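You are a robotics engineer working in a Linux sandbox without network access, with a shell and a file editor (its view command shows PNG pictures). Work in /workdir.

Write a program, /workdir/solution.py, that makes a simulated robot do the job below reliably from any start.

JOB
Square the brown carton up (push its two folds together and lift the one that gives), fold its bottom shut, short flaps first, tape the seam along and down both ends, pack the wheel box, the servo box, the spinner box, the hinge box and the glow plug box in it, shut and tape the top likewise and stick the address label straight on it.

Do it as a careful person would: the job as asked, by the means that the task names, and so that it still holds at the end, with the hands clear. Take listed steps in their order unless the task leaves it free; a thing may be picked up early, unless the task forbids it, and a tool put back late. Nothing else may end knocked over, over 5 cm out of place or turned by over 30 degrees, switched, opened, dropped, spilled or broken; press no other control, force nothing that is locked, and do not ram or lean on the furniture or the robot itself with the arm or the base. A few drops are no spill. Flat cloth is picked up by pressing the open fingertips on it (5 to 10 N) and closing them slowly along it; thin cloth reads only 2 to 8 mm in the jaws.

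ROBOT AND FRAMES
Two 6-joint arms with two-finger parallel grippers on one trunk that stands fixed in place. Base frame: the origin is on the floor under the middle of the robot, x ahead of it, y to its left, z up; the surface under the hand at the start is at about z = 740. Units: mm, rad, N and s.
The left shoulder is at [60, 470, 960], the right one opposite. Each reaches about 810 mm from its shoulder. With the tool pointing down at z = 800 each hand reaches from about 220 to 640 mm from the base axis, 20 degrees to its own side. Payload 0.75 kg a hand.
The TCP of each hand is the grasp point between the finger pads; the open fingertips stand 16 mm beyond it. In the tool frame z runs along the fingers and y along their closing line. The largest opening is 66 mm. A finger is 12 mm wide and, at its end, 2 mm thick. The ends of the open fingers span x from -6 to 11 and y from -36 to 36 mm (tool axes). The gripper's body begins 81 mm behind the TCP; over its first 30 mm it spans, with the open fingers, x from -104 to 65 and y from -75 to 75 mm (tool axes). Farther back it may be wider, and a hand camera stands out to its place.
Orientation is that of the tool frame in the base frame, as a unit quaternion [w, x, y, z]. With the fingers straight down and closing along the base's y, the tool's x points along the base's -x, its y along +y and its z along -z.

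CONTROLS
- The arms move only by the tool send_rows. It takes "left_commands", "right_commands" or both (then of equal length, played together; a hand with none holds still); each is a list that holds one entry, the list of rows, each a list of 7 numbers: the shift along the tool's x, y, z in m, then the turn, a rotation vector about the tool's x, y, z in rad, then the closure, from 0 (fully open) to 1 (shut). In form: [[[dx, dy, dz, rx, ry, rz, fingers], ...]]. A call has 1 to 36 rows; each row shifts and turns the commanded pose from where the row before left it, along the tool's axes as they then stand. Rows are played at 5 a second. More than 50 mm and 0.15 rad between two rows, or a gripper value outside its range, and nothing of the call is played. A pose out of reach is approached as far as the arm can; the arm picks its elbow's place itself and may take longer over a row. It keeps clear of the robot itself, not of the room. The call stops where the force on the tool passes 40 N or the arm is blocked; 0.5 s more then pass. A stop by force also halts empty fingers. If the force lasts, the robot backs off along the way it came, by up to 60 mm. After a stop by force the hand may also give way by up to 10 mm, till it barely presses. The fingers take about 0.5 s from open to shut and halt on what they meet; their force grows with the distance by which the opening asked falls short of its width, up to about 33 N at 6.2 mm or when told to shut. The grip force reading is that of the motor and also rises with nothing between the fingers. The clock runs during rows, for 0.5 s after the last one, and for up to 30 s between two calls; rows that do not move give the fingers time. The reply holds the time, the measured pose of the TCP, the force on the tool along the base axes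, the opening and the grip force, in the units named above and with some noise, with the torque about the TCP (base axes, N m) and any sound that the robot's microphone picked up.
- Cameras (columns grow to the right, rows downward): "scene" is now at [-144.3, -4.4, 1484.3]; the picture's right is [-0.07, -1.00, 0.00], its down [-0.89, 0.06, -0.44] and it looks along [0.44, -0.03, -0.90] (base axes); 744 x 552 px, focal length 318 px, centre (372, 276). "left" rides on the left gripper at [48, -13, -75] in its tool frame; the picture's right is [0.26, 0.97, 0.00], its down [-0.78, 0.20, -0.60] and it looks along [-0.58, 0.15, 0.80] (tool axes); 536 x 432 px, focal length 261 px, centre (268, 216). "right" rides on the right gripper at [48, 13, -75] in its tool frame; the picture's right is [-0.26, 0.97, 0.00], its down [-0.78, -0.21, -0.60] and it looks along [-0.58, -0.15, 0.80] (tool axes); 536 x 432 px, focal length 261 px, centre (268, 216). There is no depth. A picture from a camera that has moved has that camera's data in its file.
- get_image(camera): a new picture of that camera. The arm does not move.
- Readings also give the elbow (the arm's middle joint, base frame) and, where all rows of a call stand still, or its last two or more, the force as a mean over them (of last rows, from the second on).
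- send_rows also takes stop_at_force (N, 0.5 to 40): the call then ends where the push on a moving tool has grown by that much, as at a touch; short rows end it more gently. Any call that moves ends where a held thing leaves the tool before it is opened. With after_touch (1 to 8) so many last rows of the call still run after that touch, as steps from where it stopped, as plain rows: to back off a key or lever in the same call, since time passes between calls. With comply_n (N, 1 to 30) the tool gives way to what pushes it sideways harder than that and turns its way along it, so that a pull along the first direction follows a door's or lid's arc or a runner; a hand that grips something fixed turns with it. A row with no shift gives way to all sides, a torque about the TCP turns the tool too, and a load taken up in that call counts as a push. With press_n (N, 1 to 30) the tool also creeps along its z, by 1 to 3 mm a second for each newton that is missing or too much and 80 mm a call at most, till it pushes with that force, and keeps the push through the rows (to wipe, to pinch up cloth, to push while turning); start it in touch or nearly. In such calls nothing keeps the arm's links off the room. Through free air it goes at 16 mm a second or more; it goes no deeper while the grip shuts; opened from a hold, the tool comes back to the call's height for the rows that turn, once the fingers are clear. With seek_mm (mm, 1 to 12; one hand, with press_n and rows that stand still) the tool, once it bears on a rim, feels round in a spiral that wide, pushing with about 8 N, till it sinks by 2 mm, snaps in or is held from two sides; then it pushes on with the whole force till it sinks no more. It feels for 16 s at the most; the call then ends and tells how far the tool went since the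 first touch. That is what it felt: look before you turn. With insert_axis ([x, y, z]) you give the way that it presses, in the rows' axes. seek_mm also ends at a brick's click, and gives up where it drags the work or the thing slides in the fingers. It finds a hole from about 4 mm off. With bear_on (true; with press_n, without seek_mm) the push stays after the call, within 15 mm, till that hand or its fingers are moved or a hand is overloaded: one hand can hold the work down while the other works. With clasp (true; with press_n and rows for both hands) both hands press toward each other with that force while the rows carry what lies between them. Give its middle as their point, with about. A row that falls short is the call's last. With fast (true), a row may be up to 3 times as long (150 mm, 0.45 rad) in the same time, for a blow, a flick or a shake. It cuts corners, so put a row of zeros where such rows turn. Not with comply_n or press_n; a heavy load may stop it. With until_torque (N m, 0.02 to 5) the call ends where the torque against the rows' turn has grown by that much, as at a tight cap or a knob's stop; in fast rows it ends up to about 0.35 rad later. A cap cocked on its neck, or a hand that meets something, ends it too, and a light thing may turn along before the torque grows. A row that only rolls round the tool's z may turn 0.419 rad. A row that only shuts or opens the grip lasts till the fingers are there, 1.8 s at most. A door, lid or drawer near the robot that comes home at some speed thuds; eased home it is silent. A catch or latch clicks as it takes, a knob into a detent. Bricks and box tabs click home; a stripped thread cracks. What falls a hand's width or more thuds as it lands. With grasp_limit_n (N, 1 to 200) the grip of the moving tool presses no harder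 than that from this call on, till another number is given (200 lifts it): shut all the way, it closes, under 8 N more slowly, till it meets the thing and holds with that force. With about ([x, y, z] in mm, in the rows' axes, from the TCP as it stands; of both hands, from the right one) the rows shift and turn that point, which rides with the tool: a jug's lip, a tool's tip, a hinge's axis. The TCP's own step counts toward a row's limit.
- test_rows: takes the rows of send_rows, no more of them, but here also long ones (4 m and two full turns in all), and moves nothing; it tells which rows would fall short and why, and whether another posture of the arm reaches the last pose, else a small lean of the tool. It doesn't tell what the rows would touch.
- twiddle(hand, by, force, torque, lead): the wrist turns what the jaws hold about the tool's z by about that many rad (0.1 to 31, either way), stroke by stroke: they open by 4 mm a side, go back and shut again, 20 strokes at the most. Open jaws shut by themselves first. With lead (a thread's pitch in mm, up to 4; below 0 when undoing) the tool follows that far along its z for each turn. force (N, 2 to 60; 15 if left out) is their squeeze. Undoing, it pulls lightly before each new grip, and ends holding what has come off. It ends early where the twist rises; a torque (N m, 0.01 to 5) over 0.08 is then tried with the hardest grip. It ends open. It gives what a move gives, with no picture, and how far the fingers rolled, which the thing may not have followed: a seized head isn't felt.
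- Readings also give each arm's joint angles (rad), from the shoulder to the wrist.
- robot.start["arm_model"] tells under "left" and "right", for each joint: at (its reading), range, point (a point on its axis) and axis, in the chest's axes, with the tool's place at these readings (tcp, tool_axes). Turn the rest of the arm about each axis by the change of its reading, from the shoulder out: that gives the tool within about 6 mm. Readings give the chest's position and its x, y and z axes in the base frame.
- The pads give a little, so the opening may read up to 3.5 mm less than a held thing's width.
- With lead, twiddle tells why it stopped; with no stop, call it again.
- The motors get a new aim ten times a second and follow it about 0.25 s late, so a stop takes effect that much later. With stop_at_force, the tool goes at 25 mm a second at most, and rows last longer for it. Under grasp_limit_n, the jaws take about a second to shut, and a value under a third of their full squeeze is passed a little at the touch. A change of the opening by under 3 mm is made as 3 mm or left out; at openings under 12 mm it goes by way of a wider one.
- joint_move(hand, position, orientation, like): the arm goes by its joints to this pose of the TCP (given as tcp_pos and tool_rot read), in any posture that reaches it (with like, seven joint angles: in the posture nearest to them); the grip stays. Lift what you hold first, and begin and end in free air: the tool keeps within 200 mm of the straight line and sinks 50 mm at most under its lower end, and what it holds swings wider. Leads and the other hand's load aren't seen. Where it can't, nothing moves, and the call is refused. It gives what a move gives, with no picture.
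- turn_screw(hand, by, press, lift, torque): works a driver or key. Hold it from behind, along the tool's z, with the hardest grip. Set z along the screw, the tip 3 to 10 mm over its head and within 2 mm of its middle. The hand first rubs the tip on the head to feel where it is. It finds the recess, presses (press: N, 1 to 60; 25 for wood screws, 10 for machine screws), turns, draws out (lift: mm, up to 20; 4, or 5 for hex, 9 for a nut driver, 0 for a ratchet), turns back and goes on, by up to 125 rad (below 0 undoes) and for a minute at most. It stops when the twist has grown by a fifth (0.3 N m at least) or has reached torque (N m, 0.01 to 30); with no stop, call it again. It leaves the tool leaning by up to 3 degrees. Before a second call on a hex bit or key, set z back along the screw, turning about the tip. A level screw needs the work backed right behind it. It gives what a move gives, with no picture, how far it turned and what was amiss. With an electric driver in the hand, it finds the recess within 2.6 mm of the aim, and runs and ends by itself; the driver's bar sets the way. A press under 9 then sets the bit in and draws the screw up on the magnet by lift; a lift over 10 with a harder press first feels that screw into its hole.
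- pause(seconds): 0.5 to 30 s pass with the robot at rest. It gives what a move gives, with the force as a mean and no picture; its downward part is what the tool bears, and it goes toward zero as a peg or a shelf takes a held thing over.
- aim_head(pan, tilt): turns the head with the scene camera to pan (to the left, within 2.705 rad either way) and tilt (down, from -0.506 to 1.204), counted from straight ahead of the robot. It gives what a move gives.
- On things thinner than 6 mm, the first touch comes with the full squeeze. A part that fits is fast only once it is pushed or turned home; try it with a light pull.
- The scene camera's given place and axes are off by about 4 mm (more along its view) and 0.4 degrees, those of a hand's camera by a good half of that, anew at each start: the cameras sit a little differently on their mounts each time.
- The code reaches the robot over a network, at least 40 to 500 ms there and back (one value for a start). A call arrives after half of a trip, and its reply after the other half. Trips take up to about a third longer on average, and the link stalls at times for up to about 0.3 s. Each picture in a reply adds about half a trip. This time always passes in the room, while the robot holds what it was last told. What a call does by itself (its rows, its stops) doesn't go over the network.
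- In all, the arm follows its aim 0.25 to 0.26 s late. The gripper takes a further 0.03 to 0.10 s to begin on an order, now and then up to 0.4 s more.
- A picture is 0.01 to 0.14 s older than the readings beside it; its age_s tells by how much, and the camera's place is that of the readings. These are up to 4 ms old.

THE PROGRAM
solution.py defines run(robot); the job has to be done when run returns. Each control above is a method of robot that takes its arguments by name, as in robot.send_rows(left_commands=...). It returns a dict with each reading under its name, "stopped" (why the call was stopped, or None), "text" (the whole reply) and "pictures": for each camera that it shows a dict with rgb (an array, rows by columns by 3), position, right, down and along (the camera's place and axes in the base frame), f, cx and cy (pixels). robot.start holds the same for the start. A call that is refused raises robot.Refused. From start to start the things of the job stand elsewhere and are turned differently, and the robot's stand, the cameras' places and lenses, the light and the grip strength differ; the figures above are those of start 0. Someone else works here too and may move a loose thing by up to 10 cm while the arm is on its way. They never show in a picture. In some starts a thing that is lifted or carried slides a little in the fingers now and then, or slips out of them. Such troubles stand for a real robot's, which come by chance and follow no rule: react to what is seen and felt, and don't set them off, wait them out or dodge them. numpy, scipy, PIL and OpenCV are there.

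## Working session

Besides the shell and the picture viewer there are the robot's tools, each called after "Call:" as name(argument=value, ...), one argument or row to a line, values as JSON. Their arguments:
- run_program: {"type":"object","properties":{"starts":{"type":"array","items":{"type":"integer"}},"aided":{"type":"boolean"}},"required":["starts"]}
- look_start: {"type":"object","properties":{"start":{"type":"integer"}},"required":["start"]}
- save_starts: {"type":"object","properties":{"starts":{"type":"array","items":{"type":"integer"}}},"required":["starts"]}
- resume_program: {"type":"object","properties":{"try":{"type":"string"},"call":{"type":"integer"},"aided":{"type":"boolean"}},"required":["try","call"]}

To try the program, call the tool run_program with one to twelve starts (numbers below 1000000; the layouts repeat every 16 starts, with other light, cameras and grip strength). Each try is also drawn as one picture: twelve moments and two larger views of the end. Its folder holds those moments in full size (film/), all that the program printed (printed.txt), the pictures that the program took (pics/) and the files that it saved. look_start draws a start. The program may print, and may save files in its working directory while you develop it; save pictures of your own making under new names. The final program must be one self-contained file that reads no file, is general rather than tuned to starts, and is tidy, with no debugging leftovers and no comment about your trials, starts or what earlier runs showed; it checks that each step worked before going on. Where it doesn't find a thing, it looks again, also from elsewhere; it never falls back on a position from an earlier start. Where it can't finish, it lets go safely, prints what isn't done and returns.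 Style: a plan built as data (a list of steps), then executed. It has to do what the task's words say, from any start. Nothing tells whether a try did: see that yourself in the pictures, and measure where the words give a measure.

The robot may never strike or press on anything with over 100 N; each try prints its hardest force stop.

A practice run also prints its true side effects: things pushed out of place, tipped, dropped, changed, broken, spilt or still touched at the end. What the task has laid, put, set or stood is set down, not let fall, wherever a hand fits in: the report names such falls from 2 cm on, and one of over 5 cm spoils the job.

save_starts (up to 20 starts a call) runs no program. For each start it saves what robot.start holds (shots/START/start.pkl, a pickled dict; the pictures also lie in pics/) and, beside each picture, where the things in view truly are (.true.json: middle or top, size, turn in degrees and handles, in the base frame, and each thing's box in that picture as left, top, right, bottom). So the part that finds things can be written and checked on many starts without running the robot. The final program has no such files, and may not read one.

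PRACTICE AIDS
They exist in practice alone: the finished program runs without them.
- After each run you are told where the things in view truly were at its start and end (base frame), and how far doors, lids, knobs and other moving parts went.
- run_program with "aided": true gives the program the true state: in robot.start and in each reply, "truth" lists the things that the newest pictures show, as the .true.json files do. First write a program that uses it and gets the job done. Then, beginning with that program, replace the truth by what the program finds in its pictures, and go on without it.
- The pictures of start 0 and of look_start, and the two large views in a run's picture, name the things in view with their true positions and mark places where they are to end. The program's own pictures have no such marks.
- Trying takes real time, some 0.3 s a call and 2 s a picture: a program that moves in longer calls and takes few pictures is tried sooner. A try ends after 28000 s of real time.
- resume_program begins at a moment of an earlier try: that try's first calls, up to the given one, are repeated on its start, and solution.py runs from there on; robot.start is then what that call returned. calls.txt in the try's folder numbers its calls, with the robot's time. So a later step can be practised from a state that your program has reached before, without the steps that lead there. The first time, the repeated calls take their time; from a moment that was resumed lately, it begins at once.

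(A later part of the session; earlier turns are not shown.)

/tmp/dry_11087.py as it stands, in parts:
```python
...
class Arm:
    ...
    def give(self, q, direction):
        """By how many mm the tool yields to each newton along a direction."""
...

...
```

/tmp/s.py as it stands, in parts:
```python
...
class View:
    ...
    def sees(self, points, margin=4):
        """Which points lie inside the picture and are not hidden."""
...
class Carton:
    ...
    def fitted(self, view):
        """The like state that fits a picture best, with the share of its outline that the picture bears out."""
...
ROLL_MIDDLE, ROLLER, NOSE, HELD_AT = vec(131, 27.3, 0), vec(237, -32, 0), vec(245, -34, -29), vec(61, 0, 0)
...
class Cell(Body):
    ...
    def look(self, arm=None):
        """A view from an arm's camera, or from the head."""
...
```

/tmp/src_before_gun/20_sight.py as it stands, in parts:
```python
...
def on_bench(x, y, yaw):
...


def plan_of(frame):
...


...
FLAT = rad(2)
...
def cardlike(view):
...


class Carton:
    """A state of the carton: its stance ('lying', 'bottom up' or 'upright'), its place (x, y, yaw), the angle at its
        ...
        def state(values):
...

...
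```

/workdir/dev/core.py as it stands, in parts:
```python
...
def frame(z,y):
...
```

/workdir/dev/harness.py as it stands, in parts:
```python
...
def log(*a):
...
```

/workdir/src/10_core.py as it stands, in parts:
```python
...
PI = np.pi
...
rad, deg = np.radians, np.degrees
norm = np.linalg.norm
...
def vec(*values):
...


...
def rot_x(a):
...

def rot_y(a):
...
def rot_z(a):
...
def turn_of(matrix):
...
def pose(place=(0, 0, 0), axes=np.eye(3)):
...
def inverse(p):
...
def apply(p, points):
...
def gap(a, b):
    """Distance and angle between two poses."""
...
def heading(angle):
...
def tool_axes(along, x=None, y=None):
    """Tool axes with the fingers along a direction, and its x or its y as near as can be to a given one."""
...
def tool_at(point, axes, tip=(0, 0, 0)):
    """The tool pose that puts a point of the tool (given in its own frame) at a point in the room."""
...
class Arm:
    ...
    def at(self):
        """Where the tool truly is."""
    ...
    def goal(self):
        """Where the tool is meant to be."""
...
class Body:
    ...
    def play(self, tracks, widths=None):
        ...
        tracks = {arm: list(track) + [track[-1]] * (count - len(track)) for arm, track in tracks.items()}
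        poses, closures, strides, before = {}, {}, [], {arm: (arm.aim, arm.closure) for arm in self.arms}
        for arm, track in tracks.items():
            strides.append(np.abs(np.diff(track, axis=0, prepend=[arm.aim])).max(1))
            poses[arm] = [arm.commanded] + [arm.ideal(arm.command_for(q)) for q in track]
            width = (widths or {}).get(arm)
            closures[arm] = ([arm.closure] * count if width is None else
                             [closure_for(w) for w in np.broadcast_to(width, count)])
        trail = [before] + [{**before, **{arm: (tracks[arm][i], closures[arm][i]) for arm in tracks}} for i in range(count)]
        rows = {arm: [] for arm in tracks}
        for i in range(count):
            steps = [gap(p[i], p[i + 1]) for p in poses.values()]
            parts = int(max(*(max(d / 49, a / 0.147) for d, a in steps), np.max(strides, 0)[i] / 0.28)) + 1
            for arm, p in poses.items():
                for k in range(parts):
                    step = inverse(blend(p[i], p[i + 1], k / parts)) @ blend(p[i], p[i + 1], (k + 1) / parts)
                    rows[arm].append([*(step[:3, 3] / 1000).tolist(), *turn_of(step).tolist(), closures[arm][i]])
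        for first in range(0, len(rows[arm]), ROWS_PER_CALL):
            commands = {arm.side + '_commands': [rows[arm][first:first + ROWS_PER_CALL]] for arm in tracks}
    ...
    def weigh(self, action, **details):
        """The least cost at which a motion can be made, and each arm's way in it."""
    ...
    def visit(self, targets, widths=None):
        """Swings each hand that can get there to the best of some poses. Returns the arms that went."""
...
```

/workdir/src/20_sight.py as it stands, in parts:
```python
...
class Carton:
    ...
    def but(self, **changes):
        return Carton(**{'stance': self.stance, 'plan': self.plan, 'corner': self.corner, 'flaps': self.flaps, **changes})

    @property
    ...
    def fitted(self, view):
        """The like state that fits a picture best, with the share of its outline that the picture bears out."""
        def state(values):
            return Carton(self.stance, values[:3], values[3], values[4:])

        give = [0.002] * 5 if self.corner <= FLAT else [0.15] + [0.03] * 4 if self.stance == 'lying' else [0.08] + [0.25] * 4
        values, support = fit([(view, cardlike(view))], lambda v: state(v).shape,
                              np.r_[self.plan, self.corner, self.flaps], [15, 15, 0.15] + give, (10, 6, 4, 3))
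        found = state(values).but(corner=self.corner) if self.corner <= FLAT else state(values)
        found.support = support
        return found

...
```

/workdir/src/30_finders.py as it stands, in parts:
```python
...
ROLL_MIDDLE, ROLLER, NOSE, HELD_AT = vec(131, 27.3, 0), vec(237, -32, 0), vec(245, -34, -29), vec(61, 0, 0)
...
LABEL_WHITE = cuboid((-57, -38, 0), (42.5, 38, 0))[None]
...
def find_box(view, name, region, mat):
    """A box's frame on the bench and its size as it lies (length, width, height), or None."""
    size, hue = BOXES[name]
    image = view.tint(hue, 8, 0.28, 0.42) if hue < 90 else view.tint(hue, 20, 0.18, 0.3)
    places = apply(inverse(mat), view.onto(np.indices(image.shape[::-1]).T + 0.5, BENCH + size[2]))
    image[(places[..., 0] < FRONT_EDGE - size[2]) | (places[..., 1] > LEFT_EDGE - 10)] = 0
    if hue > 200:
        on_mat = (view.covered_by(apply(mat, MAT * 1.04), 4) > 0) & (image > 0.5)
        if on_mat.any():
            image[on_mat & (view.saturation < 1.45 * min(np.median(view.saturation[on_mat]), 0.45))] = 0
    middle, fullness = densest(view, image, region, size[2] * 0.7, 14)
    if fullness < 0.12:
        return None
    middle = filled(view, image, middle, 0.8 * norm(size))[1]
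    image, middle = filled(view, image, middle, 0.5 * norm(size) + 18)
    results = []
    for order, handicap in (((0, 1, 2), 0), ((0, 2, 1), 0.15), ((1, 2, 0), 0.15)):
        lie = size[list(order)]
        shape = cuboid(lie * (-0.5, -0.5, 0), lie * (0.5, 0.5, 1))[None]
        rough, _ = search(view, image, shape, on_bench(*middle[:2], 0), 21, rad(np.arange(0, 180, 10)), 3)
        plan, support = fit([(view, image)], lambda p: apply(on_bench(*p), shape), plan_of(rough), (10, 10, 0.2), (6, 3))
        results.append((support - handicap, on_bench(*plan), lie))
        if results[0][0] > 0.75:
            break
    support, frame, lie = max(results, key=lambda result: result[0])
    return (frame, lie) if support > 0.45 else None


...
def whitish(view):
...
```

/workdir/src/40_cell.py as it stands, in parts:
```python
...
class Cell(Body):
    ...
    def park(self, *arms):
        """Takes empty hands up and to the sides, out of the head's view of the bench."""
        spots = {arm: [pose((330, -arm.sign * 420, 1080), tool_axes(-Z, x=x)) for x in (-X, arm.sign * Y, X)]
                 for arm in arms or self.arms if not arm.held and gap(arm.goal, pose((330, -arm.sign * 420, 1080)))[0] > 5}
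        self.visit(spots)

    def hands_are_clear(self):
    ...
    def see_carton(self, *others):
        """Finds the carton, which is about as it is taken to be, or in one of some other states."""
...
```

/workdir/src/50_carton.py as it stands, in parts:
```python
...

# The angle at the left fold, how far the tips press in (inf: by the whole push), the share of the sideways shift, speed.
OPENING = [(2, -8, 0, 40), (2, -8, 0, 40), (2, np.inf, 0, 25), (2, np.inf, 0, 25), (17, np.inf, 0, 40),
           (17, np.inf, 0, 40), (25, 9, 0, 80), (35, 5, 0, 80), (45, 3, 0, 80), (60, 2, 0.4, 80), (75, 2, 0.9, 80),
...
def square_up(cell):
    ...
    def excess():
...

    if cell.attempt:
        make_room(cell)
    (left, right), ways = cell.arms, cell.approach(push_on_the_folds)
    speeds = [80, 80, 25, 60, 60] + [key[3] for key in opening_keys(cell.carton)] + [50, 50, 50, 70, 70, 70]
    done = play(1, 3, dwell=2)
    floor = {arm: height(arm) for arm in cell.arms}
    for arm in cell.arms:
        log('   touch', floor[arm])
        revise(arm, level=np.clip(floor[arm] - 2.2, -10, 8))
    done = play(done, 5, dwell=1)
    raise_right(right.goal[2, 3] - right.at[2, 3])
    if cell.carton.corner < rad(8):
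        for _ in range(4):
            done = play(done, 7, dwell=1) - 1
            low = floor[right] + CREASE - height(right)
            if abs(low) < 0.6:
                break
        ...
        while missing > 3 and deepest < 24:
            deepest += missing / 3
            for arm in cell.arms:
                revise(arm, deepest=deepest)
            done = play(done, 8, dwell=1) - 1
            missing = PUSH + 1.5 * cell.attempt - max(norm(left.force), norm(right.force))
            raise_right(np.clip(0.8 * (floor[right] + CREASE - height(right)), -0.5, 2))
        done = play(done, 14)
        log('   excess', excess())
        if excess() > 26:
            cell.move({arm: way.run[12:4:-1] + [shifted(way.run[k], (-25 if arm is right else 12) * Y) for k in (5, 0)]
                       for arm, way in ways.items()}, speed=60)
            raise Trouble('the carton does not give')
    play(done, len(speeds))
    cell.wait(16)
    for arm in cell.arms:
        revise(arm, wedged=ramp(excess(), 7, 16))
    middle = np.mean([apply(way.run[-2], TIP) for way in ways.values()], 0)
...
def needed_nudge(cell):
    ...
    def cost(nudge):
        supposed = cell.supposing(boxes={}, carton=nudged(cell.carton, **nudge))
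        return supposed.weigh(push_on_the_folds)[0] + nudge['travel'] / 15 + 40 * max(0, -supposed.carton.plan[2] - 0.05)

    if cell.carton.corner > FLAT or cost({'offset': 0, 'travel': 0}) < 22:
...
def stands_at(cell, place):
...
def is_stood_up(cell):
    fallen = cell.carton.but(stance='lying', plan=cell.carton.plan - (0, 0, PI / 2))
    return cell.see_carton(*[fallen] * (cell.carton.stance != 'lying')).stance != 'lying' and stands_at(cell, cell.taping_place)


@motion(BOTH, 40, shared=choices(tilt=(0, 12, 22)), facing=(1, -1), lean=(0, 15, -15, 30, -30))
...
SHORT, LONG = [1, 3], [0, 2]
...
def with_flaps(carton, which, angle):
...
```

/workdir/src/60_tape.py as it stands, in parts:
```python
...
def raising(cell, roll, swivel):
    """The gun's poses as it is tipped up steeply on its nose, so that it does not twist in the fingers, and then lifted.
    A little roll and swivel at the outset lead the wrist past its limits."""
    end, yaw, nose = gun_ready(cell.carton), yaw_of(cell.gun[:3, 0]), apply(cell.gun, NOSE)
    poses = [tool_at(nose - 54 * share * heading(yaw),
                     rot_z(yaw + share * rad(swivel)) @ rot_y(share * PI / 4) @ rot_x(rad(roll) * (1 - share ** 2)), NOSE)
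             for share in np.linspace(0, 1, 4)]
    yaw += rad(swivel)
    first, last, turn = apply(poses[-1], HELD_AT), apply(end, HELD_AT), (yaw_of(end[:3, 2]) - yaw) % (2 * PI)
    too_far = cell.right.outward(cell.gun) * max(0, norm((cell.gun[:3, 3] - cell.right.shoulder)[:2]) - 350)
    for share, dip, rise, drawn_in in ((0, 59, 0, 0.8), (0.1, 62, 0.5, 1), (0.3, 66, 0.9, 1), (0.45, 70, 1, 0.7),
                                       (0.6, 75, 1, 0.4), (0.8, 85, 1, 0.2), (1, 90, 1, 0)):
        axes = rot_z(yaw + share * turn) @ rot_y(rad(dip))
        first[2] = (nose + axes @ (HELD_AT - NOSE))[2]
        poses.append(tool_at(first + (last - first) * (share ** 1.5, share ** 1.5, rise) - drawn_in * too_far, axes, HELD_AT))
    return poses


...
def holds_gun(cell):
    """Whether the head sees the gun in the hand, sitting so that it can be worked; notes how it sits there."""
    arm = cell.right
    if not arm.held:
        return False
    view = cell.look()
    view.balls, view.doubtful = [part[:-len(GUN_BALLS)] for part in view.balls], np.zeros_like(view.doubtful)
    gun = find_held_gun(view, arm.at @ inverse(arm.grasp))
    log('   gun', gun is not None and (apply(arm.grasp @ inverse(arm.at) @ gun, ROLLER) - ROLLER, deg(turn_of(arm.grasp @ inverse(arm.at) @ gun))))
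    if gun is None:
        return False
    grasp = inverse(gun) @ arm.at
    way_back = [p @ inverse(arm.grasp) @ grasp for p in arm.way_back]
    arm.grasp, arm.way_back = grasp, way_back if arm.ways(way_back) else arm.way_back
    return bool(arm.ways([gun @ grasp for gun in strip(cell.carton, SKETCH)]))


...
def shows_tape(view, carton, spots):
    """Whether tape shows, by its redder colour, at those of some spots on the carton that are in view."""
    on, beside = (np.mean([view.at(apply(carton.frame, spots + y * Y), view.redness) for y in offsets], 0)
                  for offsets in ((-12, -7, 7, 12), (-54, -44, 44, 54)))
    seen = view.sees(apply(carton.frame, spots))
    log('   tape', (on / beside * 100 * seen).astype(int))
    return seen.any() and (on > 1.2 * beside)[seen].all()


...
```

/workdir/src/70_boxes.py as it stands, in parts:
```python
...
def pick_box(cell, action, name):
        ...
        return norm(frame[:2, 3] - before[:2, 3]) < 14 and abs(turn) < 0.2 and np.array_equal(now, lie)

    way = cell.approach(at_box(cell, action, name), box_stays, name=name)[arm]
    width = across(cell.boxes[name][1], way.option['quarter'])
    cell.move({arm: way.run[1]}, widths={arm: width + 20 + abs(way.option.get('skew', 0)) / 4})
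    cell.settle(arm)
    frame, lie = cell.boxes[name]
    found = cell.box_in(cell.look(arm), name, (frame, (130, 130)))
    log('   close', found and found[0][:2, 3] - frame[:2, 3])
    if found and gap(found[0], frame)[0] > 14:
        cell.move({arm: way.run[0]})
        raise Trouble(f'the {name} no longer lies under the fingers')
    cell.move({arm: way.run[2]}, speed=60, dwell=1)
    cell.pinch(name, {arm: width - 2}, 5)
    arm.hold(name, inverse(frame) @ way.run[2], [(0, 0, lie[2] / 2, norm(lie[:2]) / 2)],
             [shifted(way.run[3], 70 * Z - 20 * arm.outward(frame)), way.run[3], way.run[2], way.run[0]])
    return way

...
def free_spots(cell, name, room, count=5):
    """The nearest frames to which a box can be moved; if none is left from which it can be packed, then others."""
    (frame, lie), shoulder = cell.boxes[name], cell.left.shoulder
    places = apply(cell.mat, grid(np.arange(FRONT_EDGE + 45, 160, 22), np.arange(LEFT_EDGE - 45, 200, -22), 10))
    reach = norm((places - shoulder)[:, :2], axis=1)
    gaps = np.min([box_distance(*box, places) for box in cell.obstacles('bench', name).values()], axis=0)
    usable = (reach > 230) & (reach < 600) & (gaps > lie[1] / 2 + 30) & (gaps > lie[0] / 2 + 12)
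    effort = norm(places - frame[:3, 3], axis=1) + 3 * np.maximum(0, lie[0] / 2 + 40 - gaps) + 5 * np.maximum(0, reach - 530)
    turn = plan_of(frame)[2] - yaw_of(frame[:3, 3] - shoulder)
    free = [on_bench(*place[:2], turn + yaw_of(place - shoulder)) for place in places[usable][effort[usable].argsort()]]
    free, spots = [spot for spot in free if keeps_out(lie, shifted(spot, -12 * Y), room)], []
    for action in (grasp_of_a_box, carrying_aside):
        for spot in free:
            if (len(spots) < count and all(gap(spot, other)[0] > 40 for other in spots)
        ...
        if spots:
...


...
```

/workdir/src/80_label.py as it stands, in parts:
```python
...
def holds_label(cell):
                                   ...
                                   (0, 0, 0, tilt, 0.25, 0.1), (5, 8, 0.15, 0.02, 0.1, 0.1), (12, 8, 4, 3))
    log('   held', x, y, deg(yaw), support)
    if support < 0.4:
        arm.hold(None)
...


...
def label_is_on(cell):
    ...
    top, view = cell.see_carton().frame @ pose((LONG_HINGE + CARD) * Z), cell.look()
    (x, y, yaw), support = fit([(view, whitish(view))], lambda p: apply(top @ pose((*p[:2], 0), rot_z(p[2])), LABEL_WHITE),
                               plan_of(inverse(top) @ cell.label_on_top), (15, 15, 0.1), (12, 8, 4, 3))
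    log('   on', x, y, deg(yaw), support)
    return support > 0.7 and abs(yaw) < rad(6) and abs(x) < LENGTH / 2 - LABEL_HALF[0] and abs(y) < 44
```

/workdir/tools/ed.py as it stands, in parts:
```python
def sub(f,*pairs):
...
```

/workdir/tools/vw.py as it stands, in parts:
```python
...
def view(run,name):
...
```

```bash
cd /workdir; cat > /tmp/e.py <<'EOF'
exec(open('/workdir/tools/ed.py').read())
sub('src/50_carton.py', "        log('   touch', floor[arm])\n", "", "        log('   excess', excess())\n", "")
sub('src/60_tape.py', """    log('   gun', gun is not None and (apply(arm.grasp @ inverse(arm.at) @ gun, ROLLER) - ROLLER, deg(turn_of(arm.grasp @ inverse(arm.at) @ gun))))
""", "", """    view = cell.look()
    log('   shut', [(deg(c.flaps[LONG]).round(), round(c.support, 2)) for c in (with_flaps(cell.carton, k, 45).fitted(view) for k in ([], [0], [2]))])
""", "", """    log('   tape', (on / beside * 100 * seen).astype(int))
""", "")
sub('src/70_boxes.py', """    log('   close', found and found[0][:2, 3] - frame[:2, 3])
""", "")
sub('src/80_label.py', """    log('   held', x, y, deg(yaw), support)
""", "", """    log('   on', x, y, deg(yaw), support)
""", "")
EOF
python3 /tmp/e.py; grep -n "log(" src/*.py
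cat >> dev/harness.py <<'EOF'
_fhg=find_held_gun
def find_held_gun(view,frame):
    g=_fhg(view,frame); log('   gun',g is not None and (apply(inverse(frame)@g,ROLLER)-ROLLER,deg(turn_of(inverse(frame)@g)))); return g
_st=shows_tape
def shows_tape(view,carton,spots):
    on,beside=(np.mean([view.at(apply(carton.frame,spots+y*Y),view.redness) for y in o],0) for o in((-12,-7,7,12),(-54,-44,44,54)))
    log('   tape',(on/beside*100*view.sees(apply(carton.frame,spots))).astype(int)); return _st(view,carton,spots)
_fit=fit
def fit(*a,**k):
    r=_fit(*a,**k); who={'holds_label':'held','label_is_on':'on'}.get(sys._getframe(1).f_code.co_name)
    if who: log('  ',who,r[0][:2],'%.1f %.2f'%(deg(r[0][2]),r[1]))
    return r
EOF
awk 'length>120{print FILENAME":"FNR": "length}' src/*.py; cat tools/dry.py | head -80
```

```text
src/10_core.py:404: 124
src/20_sight.py:277: 122
src/20_sight.py:288: 125
src/30_finders.py:67: 121
src/40_cell.py:77: 123
src/50_carton.py:7: 121
src/50_carton.py:138: 121
src/50_carton.py:198: 128
src/60_tape.py:40: 121
src/60_tape.py:44: 122
src/60_tape.py:53: 126
src/70_boxes.py:147: 125
src/80_label.py:112: 123
# dry.py [layouts...]: kinematic dry run of the plan with perfect perception; prints chosen ways and troubles
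import sys,os,pickle,subprocess,time
sys.path.insert(0,'/workdir/tools'); from surv import load,MATS,START
subprocess.run(['python3','/workdir/tools/build.py','out=/tmp/dry_%d.py'%os.getpid()]); os.chdir('/tmp')
G={'__name__':'sol'}; exec(open('/tmp/dry_%d.py'%os.getpid()).read(),G); globals().update({k:v for k,v in G.items() if k not in('load','__name__')})
LOG=[]; G['log']=lambda *a:LOG.append(' '.join(map(str,a))); G['save']=lambda *a:None
def put(a,q): a.aim=a.joints=np.array(q); a.read_pose=a.ideal(q)
def play(self,tracks,widths=None):
    n=max(len(t) for t in tracks.values()); self.robot.t+=n*.2+.8
    for a,t in tracks.items():
        t=np.array(t); j=np.abs(np.diff(t,axis=0,prepend=[a.aim])).max()
        if j>.9: LOG.append(f'   JUMP {a.side} {j:.2f}')
        put(a,t[-1]); w=(widths or {}).get(a)
        if w is not None:
            a.width=min(66,float(np.ravel(w)[-1]))
            if a.width==0 and n==4:
                tip=apply(a.goal,TIP); a.width=2.5
                for k,(f,lie) in self.boxes.items():
                    if norm(tip-f[:3,3])<45: a.width=lie[int(abs(a.goal[:3,1]@f[:3,1])>.7)]-2
                if norm(tip-apply(self.gun,HELD_AT))<30: a.width=21.6
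def call(self,c,**k):
    self.heard=''
    self.robot.t+=k.get('seconds',0)
def byj(self,a,q): put(a,q); LOG.append('   joint_move '+a.side); self.robot.t+=2
Body.play=play; Body.call=call; Body.go_by_joints=byj; Body.settle=lambda *a,**k:None
Carton.fitted=lambda s,v:s; Cell.look=lambda s,a=None:None; Cell.see_carton=lambda s,*a:s.carton; Cell.carton_stays=lambda s:True
Cell.see_box=Cell.see_gun=Cell.see_label=lambda *a:None; Cell.box_in=lambda s,v,n,r:s.boxes[n]
G["shows_tape"]=lambda *a,**k:True; G["holds_gun"]=lambda *a:True; G["find_gun"]=G["find_label"]=lambda *a:None
_ch=Body.choose
def why(self,action,**det):
    try: return _ch(self,action,**det)
    except Trouble:
        make,sides,width,touched,shared,options=action; arms=[getattr(self,k) for k in sides]; obstacles=self.obstacles(*touched)
        for _,common in shared[:2]:
          for a in arms:
            for _,o in options[:int(os.environ.get('N',6))]:
                run=make(self,a,**o,**common,**det); W=a.ways(run)
                if not run: continue
                if W: LOG.append(f'  why {a.side[0]} {o} '+' | '.join('awk %.0f '%w+str({k:round(v) for k,v in self.gaps(a,t,width,obstacles,[self.other(a).aim] if len(arms)==1 else ()).items() if v<0}) for w,t in W)); continue
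                bad=[i for i,p in enumerate(run) if not a.postures(p)]
                if bad: LOG.append(f'  why {a.side[0]} {o} out of reach at {bad}'); continue
                out=[]
                for q in a.postures(run[0]):
                    q=wrap(q); dense=run[:1]+[blend(x,y,k/3) for x,y in zip(run,run[1:]) for k in(1,2,3)]
                    for i,p in enumerate(dense):
                        q=min([q+wrap(k-q) for k in a.postures(p)] or [q*9],key=lambda k:np.abs(k-q).sum())
                        if a.slack(q)<.02: out.append(f'limit at {i/3:.1f} {q.round(2).tolist()}'); break
                LOG.append(f'  why {a.side[0]} {o} {out}')
        raise
Body.choose=why
def layout(n):
    from lay import things
    try: T=load(n)[2]
    except Exception: T={**load({7:2,11:2,13:2}[n])[2],**things(n)}
    S=START(n)
    class Rb: start=S; Refused=KeyError; n=0; t=0; k=0
    c=Cell(Rb()); c.mat=on_bench(*MATS[n],0); t=things(n)['brown carton']
    c.carton=Carton('lying',(*(vec(*t['centre'])+75*heading(rad(t['yaw'])))[:2],rad(t['yaw']+90)),FLAT)
    for k in BOXES: c.boxes[k]=on_bench(*things(n)[k]['centre'][:2],rad(things(n)[k]['yaw'])),BOXES[k][0]
    t=T.get('blue tape gun',{}); c.gun=pose(t['handles'][0],rot_z(rad(t['yaw']))) if 'handles' in t and n not in(7,11,13) else pose(vec(*MATS[n],0)+(-53,-458,769),rot_z(rad(5)))
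    c.gun_place=c.gun; t=T['address label']; c.label=pose(t['centre'],rot_z(rad(t['yaw']+90))); c.park(); return c
if __name__=='__main__':
  first,last=eval(os.environ.get('STEPS','2,99')); LIM=float(os.environ.get('LIM',9))
  for n in map(int,sys.argv[1:]) if sys.argv[1:] else range(16):
    c=layout(n); t0=time.process_time(); print(f'##### {n} mat',MATS[n],'gun',plan_of(c.gun).round(1)); 
    for k,s in list(enumerate(PLAN))[first:last]:
        LOG.clear(); t1=time.process_time(); ok=True
        try:
            s.act(c,*s.details)
            if s.act is mend_tape and not s.check(c): print('no peek')
        except Trouble: ok=False
        for l in LOG:
            if not l.startswith('   way') or float(l.split('cost ')[1].split()[0])>LIM: print(k,l.replace("'","").replace('array',''))
        if not ok: break
    print('   sim %.0fs cpu %.0fs'%(c.robot.t,time.process_time()-t0))
```

```bash
cd /workdir; cat > /tmp/e.py <<'EOF'
exec(open('/workdir/tools/ed.py').read())
sub('src/10_core.py', """        trail = [before] + [{**before, **{arm: (tracks[arm][i], closures[arm][i]) for arm in tracks}} for i in range(count)]
""", """        trail = [before] + [{**before, **{arm: (tracks[arm][i], closures[arm][i]) for arm in tracks}}
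                            for i in range(count)]
""")
sub('src/20_sight.py', """        return Carton(**{'stance': self.stance, 'plan': self.plan, 'corner': self.corner, 'flaps': self.flaps, **changes})
""", """        return Carton(**{**dict(stance=self.stance, plan=self.plan, corner=self.corner, flaps=self.flaps), **changes})
""", """        give = [0.002] * 5 if self.corner <= FLAT else [0.15] + [0.03] * 4 if self.stance == 'lying' else [0.08] + [0.25] * 4
        values, support = fit([(view, cardlike(view))], lambda v: state(v).shape,
                              np.r_[self.plan, self.corner, self.flaps], [15, 15, 0.15] + give, (10, 6, 4, 3))
""", """        shear, bend = (0.002, 0.002) if self.corner <= FLAT else (0.15, 0.03) if self.stance == 'lying' else (0.08, 0.25)
        values, support = fit([(view, cardlike(view))], lambda v: state(v).shape,
                              [*self.plan, self.corner, *self.flaps], [15, 15, 0.15, shear] + [bend] * 4, (10, 6, 4, 3))
""")
sub('src/20_sight.py', """        shear, bend = (0.002, 0.002) if self.corner <= FLAT else (0.15, 0.03) if self.stance == 'lying' else (0.08, 0.25)
""", """        give = {'lying': (0.002, 0.002) if self.corner <= FLAT else (0.15, 0.03)}
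        shear, bend = give.get(self.stance, (0.08, 0.25))
""")
sub('src/30_finders.py', """        plan, support = fit([(view, image)], lambda p: apply(on_bench(*p), shape), plan_of(rough), (10, 10, 0.2), (6, 3))
""", """        plan, support = fit([(view, image)], lambda p: apply(on_bench(*p), shape),
                            plan_of(rough), (10, 10, 0.2), (6, 3))
""")
sub('src/40_cell.py', """        spots = {arm: [pose((330, -arm.sign * 420, 1080), tool_axes(-Z, x=x)) for x in (-X, arm.sign * Y, X)]
                 for arm in arms or self.arms if not arm.held and gap(arm.goal, pose((330, -arm.sign * 420, 1080)))[0] > 5}
        self.visit(spots)
""", """        spots = {arm: vec(330, -arm.sign * 420, 1080) for arm in arms or self.arms if not arm.held}
        self.visit({arm: [pose(spot, tool_axes(-Z, x=x)) for x in (-X, arm.sign * Y, X)]
                    for arm, spot in spots.items() if norm(arm.goal[:3, 3] - spot) > 5})
""")
sub('src/50_carton.py', """# The angle at the left fold, how far the tips press in (inf: by the whole push), the share of the sideways shift, speed.
""", """# The angle at the left fold, how far the tips press in (inf: by the whole push), the share of the shift aside, speed.
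""", """        return supposed.weigh(push_on_the_folds)[0] + nudge['travel'] / 15 + 40 * max(0, -supposed.carton.plan[2] - 0.05)
""", """        askew = max(0, -supposed.carton.plan[2] - 0.05)
        return supposed.weigh(push_on_the_folds)[0] + nudge['travel'] / 15 + 40 * askew
""", """    return cell.see_carton(*[fallen] * (cell.carton.stance != 'lying')).stance != 'lying' and stands_at(cell, cell.taping_place)
""", """    cell.see_carton(*[fallen] * (cell.carton.stance != 'lying'))
    return cell.carton.stance != 'lying' and stands_at(cell, cell.taping_place)
""")
sub('src/60_tape.py', """    \"\"\"The gun's poses as it is tipped up steeply on its nose, so that it does not twist in the fingers, and then lifted.
    A little roll and swivel at the outset lead the wrist past its limits.\"\"\"
""", """    \"\"\"The gun's poses as it is tipped up steeply on its nose, so that it does not twist in the fingers, and then
    lifted. A little roll and swivel at the outset lead the wrist past its limits.\"\"\"
""", """    poses = [tool_at(nose - 54 * share * heading(yaw),
                     rot_z(yaw + share * rad(swivel)) @ rot_y(share * PI / 4) @ rot_x(rad(roll) * (1 - share ** 2)), NOSE)
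             for share in np.linspace(0, 1, 4)]
""", """    poses = []
    for share in np.linspace(0, 1, 4):
        axes = rot_z(yaw + share * rad(swivel)) @ rot_y(share * PI / 4) @ rot_x(rad(roll) * (1 - share ** 2))
        poses.append(tool_at(nose - 54 * share * heading(yaw), axes, NOSE))
""", """        poses.append(tool_at(first + (last - first) * (share ** 1.5, share ** 1.5, rise) - drawn_in * too_far, axes, HELD_AT))
""", """        place = first + (last - first) * (share ** 1.5, share ** 1.5, rise) - drawn_in * too_far
        poses.append(tool_at(place, axes, HELD_AT))
""")
sub('src/70_boxes.py', """    effort = norm(places - frame[:3, 3], axis=1) + 3 * np.maximum(0, lie[0] / 2 + 40 - gaps) + 5 * np.maximum(0, reach - 530)
""", """    effort = (norm(places - frame[:3, 3], axis=1) + 3 * np.maximum(0, lie[0] / 2 + 40 - gaps)
              + 5 * np.maximum(0, reach - 530))
""")
sub('src/80_label.py', """    (x, y, yaw), support = fit([(view, whitish(view))], lambda p: apply(top @ pose((*p[:2], 0), rot_z(p[2])), LABEL_WHITE),
""", """    (x, y, yaw), support = fit([(view, whitish(view))],
                               lambda p: apply(top @ pose((*p[:2], 0), rot_z(p[2])), LABEL_WHITE),
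""")
EOF
python3 /tmp/e.py; awk 'length>120{print FILENAME":"FNR": "length}' src/*.py; cd tools; STEPS=2,99 LIM=20 python3 dry.py 2 6 2>&1 | tail; cd ..; python3 tools/build.py exp=dev/x4.py; git status 2>/dev/null | head -3; cp -r src /tmp/src_1325
```

```text
8    joint_move left
25    joint_move right
27    joint_move right
   sim 657s cpu 20s
##### 6 mat (465, -185) gun [ 447.  -647.    -0.2]
8    joint_move left
8    joint_move left
25    joint_move right
27    joint_move right
   sim 713s cpu 23s
```

Call:
run_program(
  starts=[144,145,146,147,148,149,150,151,152,153,154,159],
  aided=false,
)

```text
start 144: the program ran to its end; ended at 256 s after 129 calls; force stops 0; side effects: none; picture: runs/117_start144/film.png
truly, at the start (base frame, mm): brown carton middle [302.0, -146.0, 742.0], turned -88.0 degrees; wheel box middle [402.0, 163.0, 753.0], turned -169.0 degrees; brown carton inside top [258.0, -148.0, 818.0], turned -88.0 degrees; servo box middle [503.0, 120.0, 755.0], turned 91.0 degrees; spinner box middle [289.0, 248.0, 760.0], turned 21.0 degrees; hinge box middle [450.0, 313.0, 750.0], turned 109.0 degrees; glow plug box middle [306.0, 113.0, 751.0], turned -99.0 degrees; address label middle [481.0, -459.0, 815.0], turned -98.0 degrees; carton leaflet middle [577.0, -165.0, 885.0], turned -90.0 degrees; brown carton back top flap middle [396.0, -293.0, 751.0], turned to 0.0 degrees (shut 90.0, open 0.0); label feeder middle [507.0, -462.0, 777.0], turned -98.0 degrees; brown carton back wall middle [307.0, -296.0, 751.0], turned to 178.0 degrees (shut 90.0, open 0.0); brown carton front top flap middle [391.0, -143.0, 742.0], turned to 0.0 degrees (shut 90.0, open 0.0); brown carton left top flap middle [386.0,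 -109.0, 748.0], turned to 0.0 degrees (shut 90.0, open 0.0); brown carton back bottom flap middle [218.0, -299.0, 751.0], turned to 0.0 degrees (shut 90.0, open 0.0); brown carton left wall middle [301.0, -111.0, 748.0], turned to 2.0 degrees (shut 90.0, open 0.0)
truly, at the end (base frame, mm): brown carton middle [270.0, -107.0, 866.0], turned -33.0 degrees; wheel box middle [334.0, 366.0, 753.0], turned -148.0 degrees; brown carton inside top [312.0, -42.0, 911.0], turned -33.0 degrees; servo box middle [507.0, 192.0, 755.0], turned 95.0 degrees; spinner box middle [289.0, 248.0, 760.0], turned 21.0 degrees; hinge box middle [450.0, 313.0, 750.0], turned 109.0 degrees; glow plug box middle [373.0, 234.0, 751.0], turned -81.0 degrees; address label middle [481.0, -459.0, 815.0], turned -98.0 degrees; brown carton front bottom flap middle [271.0, -106.0, 955.0], turned to 1.4 degrees (shut 90.0, open 0.0); brown carton right bottom flap middle [417.0, -112.0, 951.0], turned to -1.1 degrees (shut 90.0, open 0.0); label feeder middle [507.0, -462.0, 777.0], turned -98.0 degrees; brown carton right wall middle [416.0, -111.0, 866.0], turned to 79.5 degrees (shut 90.0, open 0.0); blue tape gun middle [399.0, -647.0, 769.0], turned 13.0 degrees; carton leaflet middle [577.0, -165.0, 885.0], turned -90.0 degrees; brown carton back bottom flap middle [375.0, 7.0, 955.0], turned to -1.7 degrees (shut 90.0, open 0.0); brown carton right top flap middle [416.0, -111.0, 782.0], turned to 0.0 degrees (shut 90.0, open 0.0)
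truly, parts that move: brown carton back top flap turns from 90 (shut) to 0 (open) degrees: 0 at the start, -4 to 0 on the way, -0.9 at the end; brown carton back wall turns from 90 (shut) to 0 (open) degrees: 178 at the start, 45 to 178 on the way, 100.5 at the end; brown carton front top flap turns from 90 (shut) to 0 (open) degrees: 0 at the start, 0 to 1.3 on the way, 0.7 at the end; brown carton left top flap turns from 90 (shut) to 0 (open) degrees: 0 at the start, 0 to 1.4 on the way, 1.4 at the end; brown carton back bottom flap turns from 90 (shut) to 0 (open) degrees: 0 at the start, -4.4 to 3.1 on the way, -1.7 at the end; brown carton left wall turns from 90 (shut) to 0 (open) degrees: 2 at the start, 2 to 135 on the way, 79.5 at the end; brown carton left bottom flap turns from 90 (shut) to 0 (open) degrees: 0 at the start, 0 to 5.5 on the way, 1 at the end; brown carton front bottom flap turns from 90 (shut) to 0 (open) degrees: 0 at the start, -0.1 to 1.5 on the way, 1.4 at the end

start 145: the program ran to its end; ended at 784 s after 353 calls; force stops 0; side effects: none; picture: runs/117_start145/film.png
truly, at the start (base frame, mm): brown carton middle [390.0, -51.0, 742.0], turned -84.0 degrees; wheel box middle [320.0, 283.0, 753.0], turned -15.0 degrees; brown carton inside top [345.0, -56.0, 818.0], turned -84.0 degrees; servo box middle [311.0, 160.0, 755.0], turned -8.0 degrees; spinner box middle [396.0, 377.0, 760.0], turned -131.0 degrees; hinge box middle [572.0, 258.0, 750.0], turned -97.0 degrees; glow plug box middle [588.0, 356.0, 751.0], turned 1.0 degrees; address label middle [580.0, -358.0, 815.0], turned -95.0 degrees; brown carton left bottom flap middle [301.0, -25.0, 748.0], turned to 0.0 degrees (shut 90.0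, open 0.0); brown carton front bottom flap middle [301.0, -61.0, 742.0], turned to 0.0 degrees (shut 90.0, open 0.0); brown carton left wall middle [386.0, -16.0, 748.0], turned to 2.0 degrees (shut 90.0, open 0.0); brown carton back bottom flap middle [318.0, -210.0, 751.0], turned to 0.0 degrees (shut 90.0, open 0.0); brown carton back wall middle [406.0, -200.0, 751.0], turned to 178.0 degrees (shut 90.0, open 0.0); brown carton left top flap middle [470.0, -7.0, 748.0], turned to 0.0 degrees (shut 90.0, open 0.0); brown carton front top flap middle [478.0, -41.0, 742.0], turned to 0.0 degrees (shut 90.0, open 0.0); brown carton back top flap middle [494.0, -190.0, 751.0], turned to 0.0 degrees (shut 90.0, open 0.0)
truly, at the end (base frame, mm): brown carton middle [421.0, -33.0, 792.0], turned -38.0 degrees; address label middle [357.0, -122.0, 845.0], turned 53.0 degrees; blue tape gun middle [466.0, -549.0, 769.0], turned 10.0 degrees; brown carton back top flap middle [355.0, -128.0, 843.0], turned to 90.2 degrees (shut 90.0, open 0.0); brown carton right top flap middle [433.0, -142.0, 837.0], turned to 93.3 degrees (shut 90.0, open 0.0); brown carton back wall middle [332.0, -158.0, 792.0], turned to 92.6 degrees (shut 90.0, open 0.0); brown carton right wall middle [464.0, -164.0, 792.0], turned to 87.4 degrees (shut 90.0, open 0.0); label feeder middle [606.0, -360.0, 777.0], turned -95.0 degrees; brown carton front top flap middle [397.0, -63.0, 843.0], turned to 90.3 degrees (shut 90.0, open 0.0); brown carton left top flap middle [319.0, -49.0, 839.0], turned to 90.4 degrees (shut 90.0, open 0.0)
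truly, parts that move: brown carton left bottom flap turns from 90 (shut) to 0 (open) degrees: 0 at the start, 0 to 153.2 on the way, 89.9 at the end; brown carton front bottom flap turns from 90 (shut) to 0 (open) degrees: 0 at the start, -1.3 to 90.4 on the way, 90.1 at the end; brown carton left wall turns from 90 (shut) to 0 (open) degrees: 2 at the start, 2 to 133 on the way, 87.4 at the end; brown carton back bottom flap turns from 90 (shut) to 0 (open) degrees: 0 at the start, -4 to 90.4 on the way, 90.1 at the end; brown carton back wall turns from 90 (shut) to 0 (open) degrees: 178 at the start, 47 to 178 on the way, 92.6 at the end; brown carton left top flap turns from 90 (shut) to 0 (open) degrees: 0 at the start, -0.4 to 148.9 on the way, 90.4 at the end; brown carton front top flap turns from 90 (shut) to 0 (open) degrees: 0 at the start, -43.9 to 90.3 on the way, 90.3 at the end; brown carton back top flap turns from 90 (shut) to 0 (open) degrees: 0 at the start, -45.4 to 90.4 on the way, 90.2 at the end

start 146: the program ran to its end; ended at 420 s after 198 calls; force stops 0; side effects: none; picture: runs/117_start146/film.png
truly, at the start (base frame, mm): brown carton middle [420.0, -10.0, 742.0], turned -90.0 degrees; wheel box middle [407.0, 209.0, 753.0], turned 68.0 degrees; brown carton inside top [375.0, -10.0, 818.0], turned -90.0 degrees; servo box middle [318.0, 365.0, 755.0], turned -176.0 degrees; spinner box middle [278.0, 212.0, 760.0], turned 89.0 degrees; hinge box middle [498.0, 342.0, 750.0], turned -34.0 degrees; glow plug box middle [283.0, 283.0, 751.0], turned 179.0 degrees; address label middle [555.0, -375.0, 815.0], turned -90.0 degrees; brown carton left bottom flap middle [335.0, 25.0, 748.0], turned to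 0.0 degrees (shut 90.0, open 0.0); brown carton front bottom flap middle [331.0, -10.0, 742.0], turned to 0.0 degrees (shut 90.0, open 0.0); brown carton back bottom flap middle [331.0, -160.0, 751.0], turned to 0.0 degrees (shut 90.0, open 0.0); brown carton left wall middle [420.0, 25.0, 748.0], turned to 2.0 degrees (shut 90.0, open 0.0); brown carton back wall middle [420.0, -160.0, 751.0], turned to 178.0 degrees (shut 90.0, open 0.0); brown carton left top flap middle [505.0, 25.0, 748.0], turned to 0.0 degrees (shut 90.0, open 0.0); brown carton front top flap middle [509.0, -10.0, 742.0], turned to 0.0 degrees (shut 90.0, open 0.0); carton leaflet middle [627.0, -65.0, 885.0], turned -90.0 degrees
truly, at the end (base frame, mm): brown carton middle [427.0, -12.0, 792.0], turned -114.0 degrees; wheel box middle [418.0, 247.0, 753.0], turned 70.0 degrees; brown carton inside top [357.0, 19.0, 748.0], turned -114.0 degrees; servo box middle [318.0, 365.0, 755.0], turned -176.0 degrees; spinner box middle [278.0, 212.0, 760.0], turned 89.0 degrees; hinge box middle [498.0, 342.0, 750.0], turned -34.0 degrees; glow plug box middle [283.0, 283.0, 751.0], turned 179.0 degrees; address label middle [555.0, -375.0, 815.0], turned -90.0 degrees; brown carton left top flap middle [401.0, 118.0, 877.0], turned to 0.0 degrees (shut 90.0, open 0.0); blue tape gun middle [461.0, -525.0, 769.0], turned 4.0 degrees; brown carton right top flap middle [310.0, -86.0, 877.0], turned to -0.0 degrees (shut 90.0, open 0.0); label feeder middle [581.0, -375.0, 777.0], turned -90.0 degrees; brown carton left wall middle [401.0, 118.0, 792.0], turned to 87.4 degrees (shut 90.0, open 0.0); brown carton back top flap middle [260.0, 55.0, 870.0], turned to -44.7 degrees (shut 90.0, open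 0.0); brown carton right wall middle [310.0, -86.0, 792.0], turned to 87.4 degrees (shut 90.0, open 0.0)
truly, parts that move: brown carton left bottom flap turns from 90 (shut) to 0 (open) degrees: 0 at the start, 0 to 153.9 on the way, 90 at the end; brown carton front bottom flap turns from 90 (shut) to 0 (open) degrees: 0 at the start, -1.4 to 90.4 on the way, 90.3 at the end; brown carton back bottom flap turns from 90 (shut) to 0 (open) degrees: 0 at the start, -5.3 to 90.4 on the way, 90.3 at the end; brown carton left wall turns from 90 (shut) to 0 (open) degrees: 2 at the start, 2 to 134.1 on the way, 87.4 at the end; brown carton back wall turns from 90 (shut) to 0 (open) degrees: 178 at the start, 45.9 to 178 on the way, 92.6 at the end; brown carton left top flap turns from 90 (shut) to 0 (open) degrees: 0 at the start, 0 to 0 on the way, 0 at the end; brown carton front top flap turns from 90 (shut) to 0 (open) degrees: 0 at the start, -44.9 to 2.2 on the way, -44.9 at the end; brown carton back top flap turns from 90 (shut) to 0 (open) degrees: 0 at the start, -44.7 to 11.9 on the way, -44.7 at the end

start 147: the program ran to its end; ended at 825 s after 342 calls; force stops 0; side effects: none; picture: runs/117_start147/film.png
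truly, at the start (base frame, mm): brown carton middle [470.0, 40.0, 742.0], turned -90.0 degrees; wheel box middle [616.0, 362.0, 753.0], turned 79.0 degrees; brown carton inside top [425.0, 40.0, 818.0], turned -90.0 degrees; servo box middle [493.0, 215.0, 755.0], turned 139.0 degrees; spinner box middle [625.0, 265.0, 760.0], turned 112.0 degrees; hinge box middle [492.0, 381.0, 750.0], turned 158.0 degrees; glow plug box middle [406.0, 411.0, 751.0], turned 104.0 degrees; address label middle [605.0, -325.0, 815.0], turned -90.0 degrees; brown carton back bottom flap middle [381.0, -110.0, 751.0], turned to 0.0 degrees (shut 90.0, open 0.0); brown carton left bottom flap middle [385.0, 75.0, 748.0], turned to 0.0 degrees (shut 90.0, open 0.0); brown carton front bottom flap middle [381.0, 40.0, 742.0], turned to 0.0 degrees (shut 90.0, open 0.0); brown carton left wall middle [470.0, 75.0, 748.0], turned to 2.0 degrees (shut 90.0, open 0.0); brown carton back wall middle [470.0, -110.0, 751.0], turned to 178.0 degrees (shut 90.0, open 0.0); brown carton left top flap middle [555.0, 75.0, 748.0], turned to 0.0 degrees (shut 90.0, open 0.0); brown carton back top flap middle [559.0, -110.0, 751.0], turned to 0.0 degrees (shut 90.0, open 0.0); brown carton front top flap middle [559.0, 40.0, 742.0], turned to 0.0 degrees (shut 90.0, open 0.0)
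truly, at the end (base frame, mm): brown carton middle [426.0, -25.0, 792.0], turned -37.0 degrees; address label middle [362.0, -114.0, 845.0], turned 54.0 degrees; blue tape gun middle [503.0, -482.0, 769.0], turned 2.0 degrees; brown carton back top flap middle [361.0, -120.0, 843.0], turned to 90.2 degrees (shut 90.0, open 0.0); brown carton right top flap middle [440.0, -133.0, 839.0], turned to 90.5 degrees (shut 90.0, open 0.0); brown carton back wall middle [338.0, -151.0, 792.0], turned to 92.2 degrees (shut 90.0, open 0.0); brown carton right wall middle [472.0, -155.0, 792.0], turned to 87.8 degrees (shut 90.0, open 0.0); brown carton front top flap middle [403.0, -55.0, 843.0], turned to 90.3 degrees (shut 90.0, open 0.0); label feeder middle [631.0, -325.0, 777.0], turned -90.0 degrees; brown carton left top flap middle [324.0, -43.0, 839.0], turned to 90.5 degrees (shut 90.0, open 0.0)
truly, parts that move: brown carton back bottom flap turns from 90 (shut) to 0 (open) degrees: 0 at the start, -5.4 to 90.4 on the way, 90 at the end; brown carton left bottom flap turns from 90 (shut) to 0 (open) degrees: 0 at the start, 0 to 153.9 on the way, 89.9 at the end; brown carton front bottom flap turns from 90 (shut) to 0 (open) degrees: 0 at the start, -0.2 to 90.4 on the way, 90 at the end; brown carton left wall turns from 90 (shut) to 0 (open) degrees: 2 at the start, 2 to 132.3 on the way, 87.8 at the end; brown carton back wall turns from 90 (shut) to 0 (open) degrees: 178 at the start, 47.7 to 178 on the way, 92.2 at the end; brown carton left top flap turns from 90 (shut) to 0 (open) degrees: 0 at the start, -6.5 to 149.2 on the way, 90.5 at the end; brown carton back top flap turns from 90 (shut) to 0 (open) degrees: 0 at the start, -45.1 to 90.4 on the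 way, 90.2 at the end; brown carton front top flap turns from 90 (shut) to 0 (open) degrees: 0 at the start, -37.5 to 90.3 on the way, 90.3 at the end

start 148: the program ran to its end; ended at 873 s after 392 calls; force stops 0; side effects: none; picture: runs/117_start148/film.png
truly, at the start (base frame, mm): wheel box middle [517.0, 237.0, 753.0], turned -26.0 degrees; brown carton inside top [389.0, -87.0, 818.0], turned -78.0 degrees; servo box middle [351.0, 334.0, 755.0], turned -36.0 degrees; spinner box middle [432.0, 138.0, 760.0], turned -70.0 degrees; hinge box middle [639.0, 247.0, 750.0], turned 92.0 degrees; glow plug box middle [549.0, 136.0, 751.0], turned 101.0 degrees; address label middle [528.0, -418.0, 815.0], turned -77.0 degrees; brown carton left bottom flap middle [342.0, -61.0, 748.0], turned to 0.0 degrees (shut 90.0, open 0.0); brown carton front bottom flap middle [346.0, -96.0, 742.0], turned to 0.0 degrees (shut 90.0, open 0.0); brown carton left wall middle [426.0, -43.0, 748.0], turned to 2.0 degrees (shut 90.0, open 0.0); brown carton back bottom flap middle [376.0, -243.0, 751.0], turned to 0.0 degrees (shut 90.0, open 0.0); brown carton back wall middle [463.0, -225.0, 751.0], turned to 178.0 degrees (shut 90.0, open 0.0); brown carton left top flap middle [509.0, -26.0, 748.0], turned to 0.0 degrees (shut 90.0, open 0.0); brown carton front top flap middle [520.0, -60.0, 742.0], turned to 0.0 degrees (shut 90.0, open 0.0); brown carton back top flap middle [550.0, -207.0, 751.0], turned to 0.0 degrees (shut 90.0, open 0.0); carton leaflet middle [677.0, -115.0, 885.0], turned -90.0 degrees
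truly, at the end (base frame, mm): brown carton middle [429.0, -24.0, 792.0], turned -37.0 degrees; address label middle [361.0, -113.0, 845.0], turned 53.0 degrees; label feeder middle [553.0, -412.0, 777.0], turned -77.0 degrees; brown carton back top flap middle [364.0, -120.0, 843.0], turned to 90.3 degrees (shut 90.0, open 0.0); brown carton right top flap middle [443.0, -133.0, 836.0], turned to 94.9 degrees (shut 90.0, open 0.0); brown carton back wall middle [341.0, -151.0, 792.0], turned to 92.5 degrees (shut 90.0, open 0.0); brown carton right wall middle [474.0, -155.0, 792.0], turned to 87.5 degrees (shut 90.0, open 0.0); brown carton front top flap middle [406.0, -55.0, 843.0], turned to 90.3 degrees (shut 90.0, open 0.0); blue tape gun middle [562.0, -595.0, 769.0], turned 4.0 degrees; brown carton left top flap middle [327.0, -42.0, 839.0], turned to 90.0 degrees (shut 90.0, open 0.0)
truly, parts that move: brown carton left bottom flap turns from 90 (shut) to 0 (open) degrees: 0 at the start, 0 to 154.9 on the way, 89.9 at the end; brown carton front bottom flap turns from 90 (shut) to 0 (open) degrees: 0 at the start, 0 to 90.4 on the way, 90 at the end; brown carton left wall turns from 90 (shut) to 0 (open) degrees: 2 at the start, 2 to 134.3 on the way, 87.5 at the end; brown carton back bottom flap turns from 90 (shut) to 0 (open) degrees: 0 at the start, -5.9 to 90.4 on the way, 90.1 at the end; brown carton back wall turns from 90 (shut) to 0 (open) degrees: 178 at the start, 45.7 to 178 on the way, 92.5 at the end; brown carton left top flap turns from 90 (shut) to 0 (open) degrees: 0 at the start, -0.5 to 147.6 on the way, 90 at the end; brown carton front top flap turns from 90 (shut) to 0 (open) degrees: 0 at the start, -43.7 to 90.4 on the way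, 90.3 at the end; brown carton back top flap turns from 90 (shut) to 0 (open) degrees: 0 at the start, -44.8 to 90.4 on the way, 90.3 at the end

start 149: the program ran to its end; ended at 890 s after 353 calls; force stops 0; side effects: none; picture: runs/117_start149/film.png
truly, at the start (base frame, mm): brown carton middle [363.0, -101.0, 742.0], turned -84.0 degrees; wheel box middle [461.0, 102.0, 753.0], turned -90.0 degrees; brown carton inside top [318.0, -105.0, 818.0], turned -84.0 degrees; servo box middle [334.0, 187.0, 755.0], turned 63.0 degrees; spinner box middle [586.0, 213.0, 760.0], turned 110.0 degrees; hinge box middle [451.0, 233.0, 750.0], turned 142.0 degrees; glow plug box middle [338.0, 284.0, 751.0], turned 50.0 degrees; address label middle [497.0, -424.0, 815.0], turned -90.0 degrees; brown carton back top flap middle [467.0, -240.0, 751.0], turned to 0.0 degrees (shut 90.0, open 0.0); brown carton back wall middle [378.0, -250.0, 751.0], turned to 178.0 degrees (shut 90.0, open 0.0); carton leaflet middle [627.0, -115.0, 885.0], turned -90.0 degrees; brown carton back bottom flap middle [290.0, -259.0, 751.0], turned to 0.0 degrees (shut 90.0, open 0.0); brown carton front top flap middle [451.0, -91.0, 742.0], turned to 0.0 degrees (shut 90.0, open 0.0); brown carton left top flap middle [444.0, -57.0, 748.0], turned to 0.0 degrees (shut 90.0, open 0.0); brown carton left wall middle [359.0, -66.0, 748.0], turned to 2.0 degrees (shut 90.0, open 0.0); label feeder middle [523.0, -424.0, 777.0], turned -90.0 degrees
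truly, at the end (base frame, mm): brown carton middle [430.0, -24.0, 792.0], turned -38.0 degrees; address label middle [365.0, -113.0, 845.0], turned 53.0 degrees; label feeder middle [524.0, -424.0, 777.0], turned -90.0 degrees; brown carton back top flap middle [364.0, -118.0, 843.0], turned to 90.3 degrees (shut 90.0, open 0.0); brown carton right top flap middle [443.0, -132.0, 836.0], turned to 94.7 degrees (shut 90.0, open 0.0); brown carton back wall middle [340.0, -148.0, 792.0], turned to 92.1 degrees (shut 90.0, open 0.0); blue tape gun middle [446.0, -619.0, 769.0], turned 9.0 degrees; brown carton right wall middle [474.0, -154.0, 792.0], turned to 87.9 degrees (shut 90.0, open 0.0); brown carton front top flap middle [407.0, -54.0, 843.0], turned to 90.3 degrees (shut 90.0, open 0.0); brown carton left top flap middle [328.0, -40.0, 839.0], turned to 90.5 degrees (shut 90.0, open 0.0)
truly, parts that move: brown carton back top flap turns from 90 (shut) to 0 (open) degrees: 0 at the start, -44.1 to 90.5 on the way, 90.3 at the end; brown carton back wall turns from 90 (shut) to 0 (open) degrees: 178 at the start, 45 to 178 on the way, 92.1 at the end; brown carton back bottom flap turns from 90 (shut) to 0 (open) degrees: 0 at the start, -0.9 to 90.5 on the way, 90.1 at the end; brown carton front top flap turns from 90 (shut) to 0 (open) degrees: 0 at the start, -44.5 to 90.4 on the way, 90.3 at the end; brown carton left top flap turns from 90 (shut) to 0 (open) degrees: 0 at the start, -0.6 to 149.1 on the way, 90.5 at the end; brown carton left wall turns from 90 (shut) to 0 (open) degrees: 2 at the start, 2 to 135 on the way, 87.9 at the end; brown carton left bottom flap turns from 90 (shut) to 0 (open) degrees: 0 at the start, 0 to 156.9 on the way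, 89.9 at the end; brown carton front bottom flap turns from 90 (shut) to 0 (open) degrees: 0 at the start, 0 to 90.5 on the way, 90 at the end

start 150: the program ran to its end; ended at 848 s after 391 calls; force stops 0; side effects: none; picture: runs/117_start150/film.png
truly, at the start (base frame, mm): wheel box middle [417.0, 308.0, 753.0], turned -128.0 degrees; brown carton inside top [364.0, -143.0, 818.0], turned -71.0 degrees; servo box middle [466.0, 154.0, 755.0], turned -146.0 degrees; spinner box middle [543.0, 48.0, 760.0], turned -139.0 degrees; hinge box middle [659.0, 112.0, 750.0], turned 92.0 degrees; glow plug box middle [433.0, 55.0, 751.0], turned 72.0 degrees; address label middle [645.0, -468.0, 815.0], turned -93.0 degrees; brown carton front bottom flap middle [322.0, -157.0, 742.0], turned to 0.0 degrees (shut 90.0, open 0.0); brown carton left bottom flap middle [314.0, -123.0, 748.0], turned to 0.0 degrees (shut 90.0, open 0.0); brown carton left wall middle [394.0, -95.0, 748.0], turned to 2.0 degrees (shut 90.0, open 0.0); brown carton back bottom flap middle [372.0, -299.0, 751.0], turned to 0.0 degrees (shut 90.0, open 0.0); brown carton back wall middle [455.0, -269.0, 751.0], turned to 178.0 degrees (shut 90.0, open 0.0); brown carton left top flap middle [475.0, -67.0, 748.0], turned to 0.0 degrees (shut 90.0, open 0.0); brown carton front top flap middle [490.0, -99.0, 742.0], turned to 0.0 degrees (shut 90.0, open 0.0); brown carton back top flap middle [539.0, -240.0, 751.0], turned to 0.0 degrees (shut 90.0, open 0.0); carton leaflet middle [677.0, -165.0, 885.0], turned -90.0 degrees
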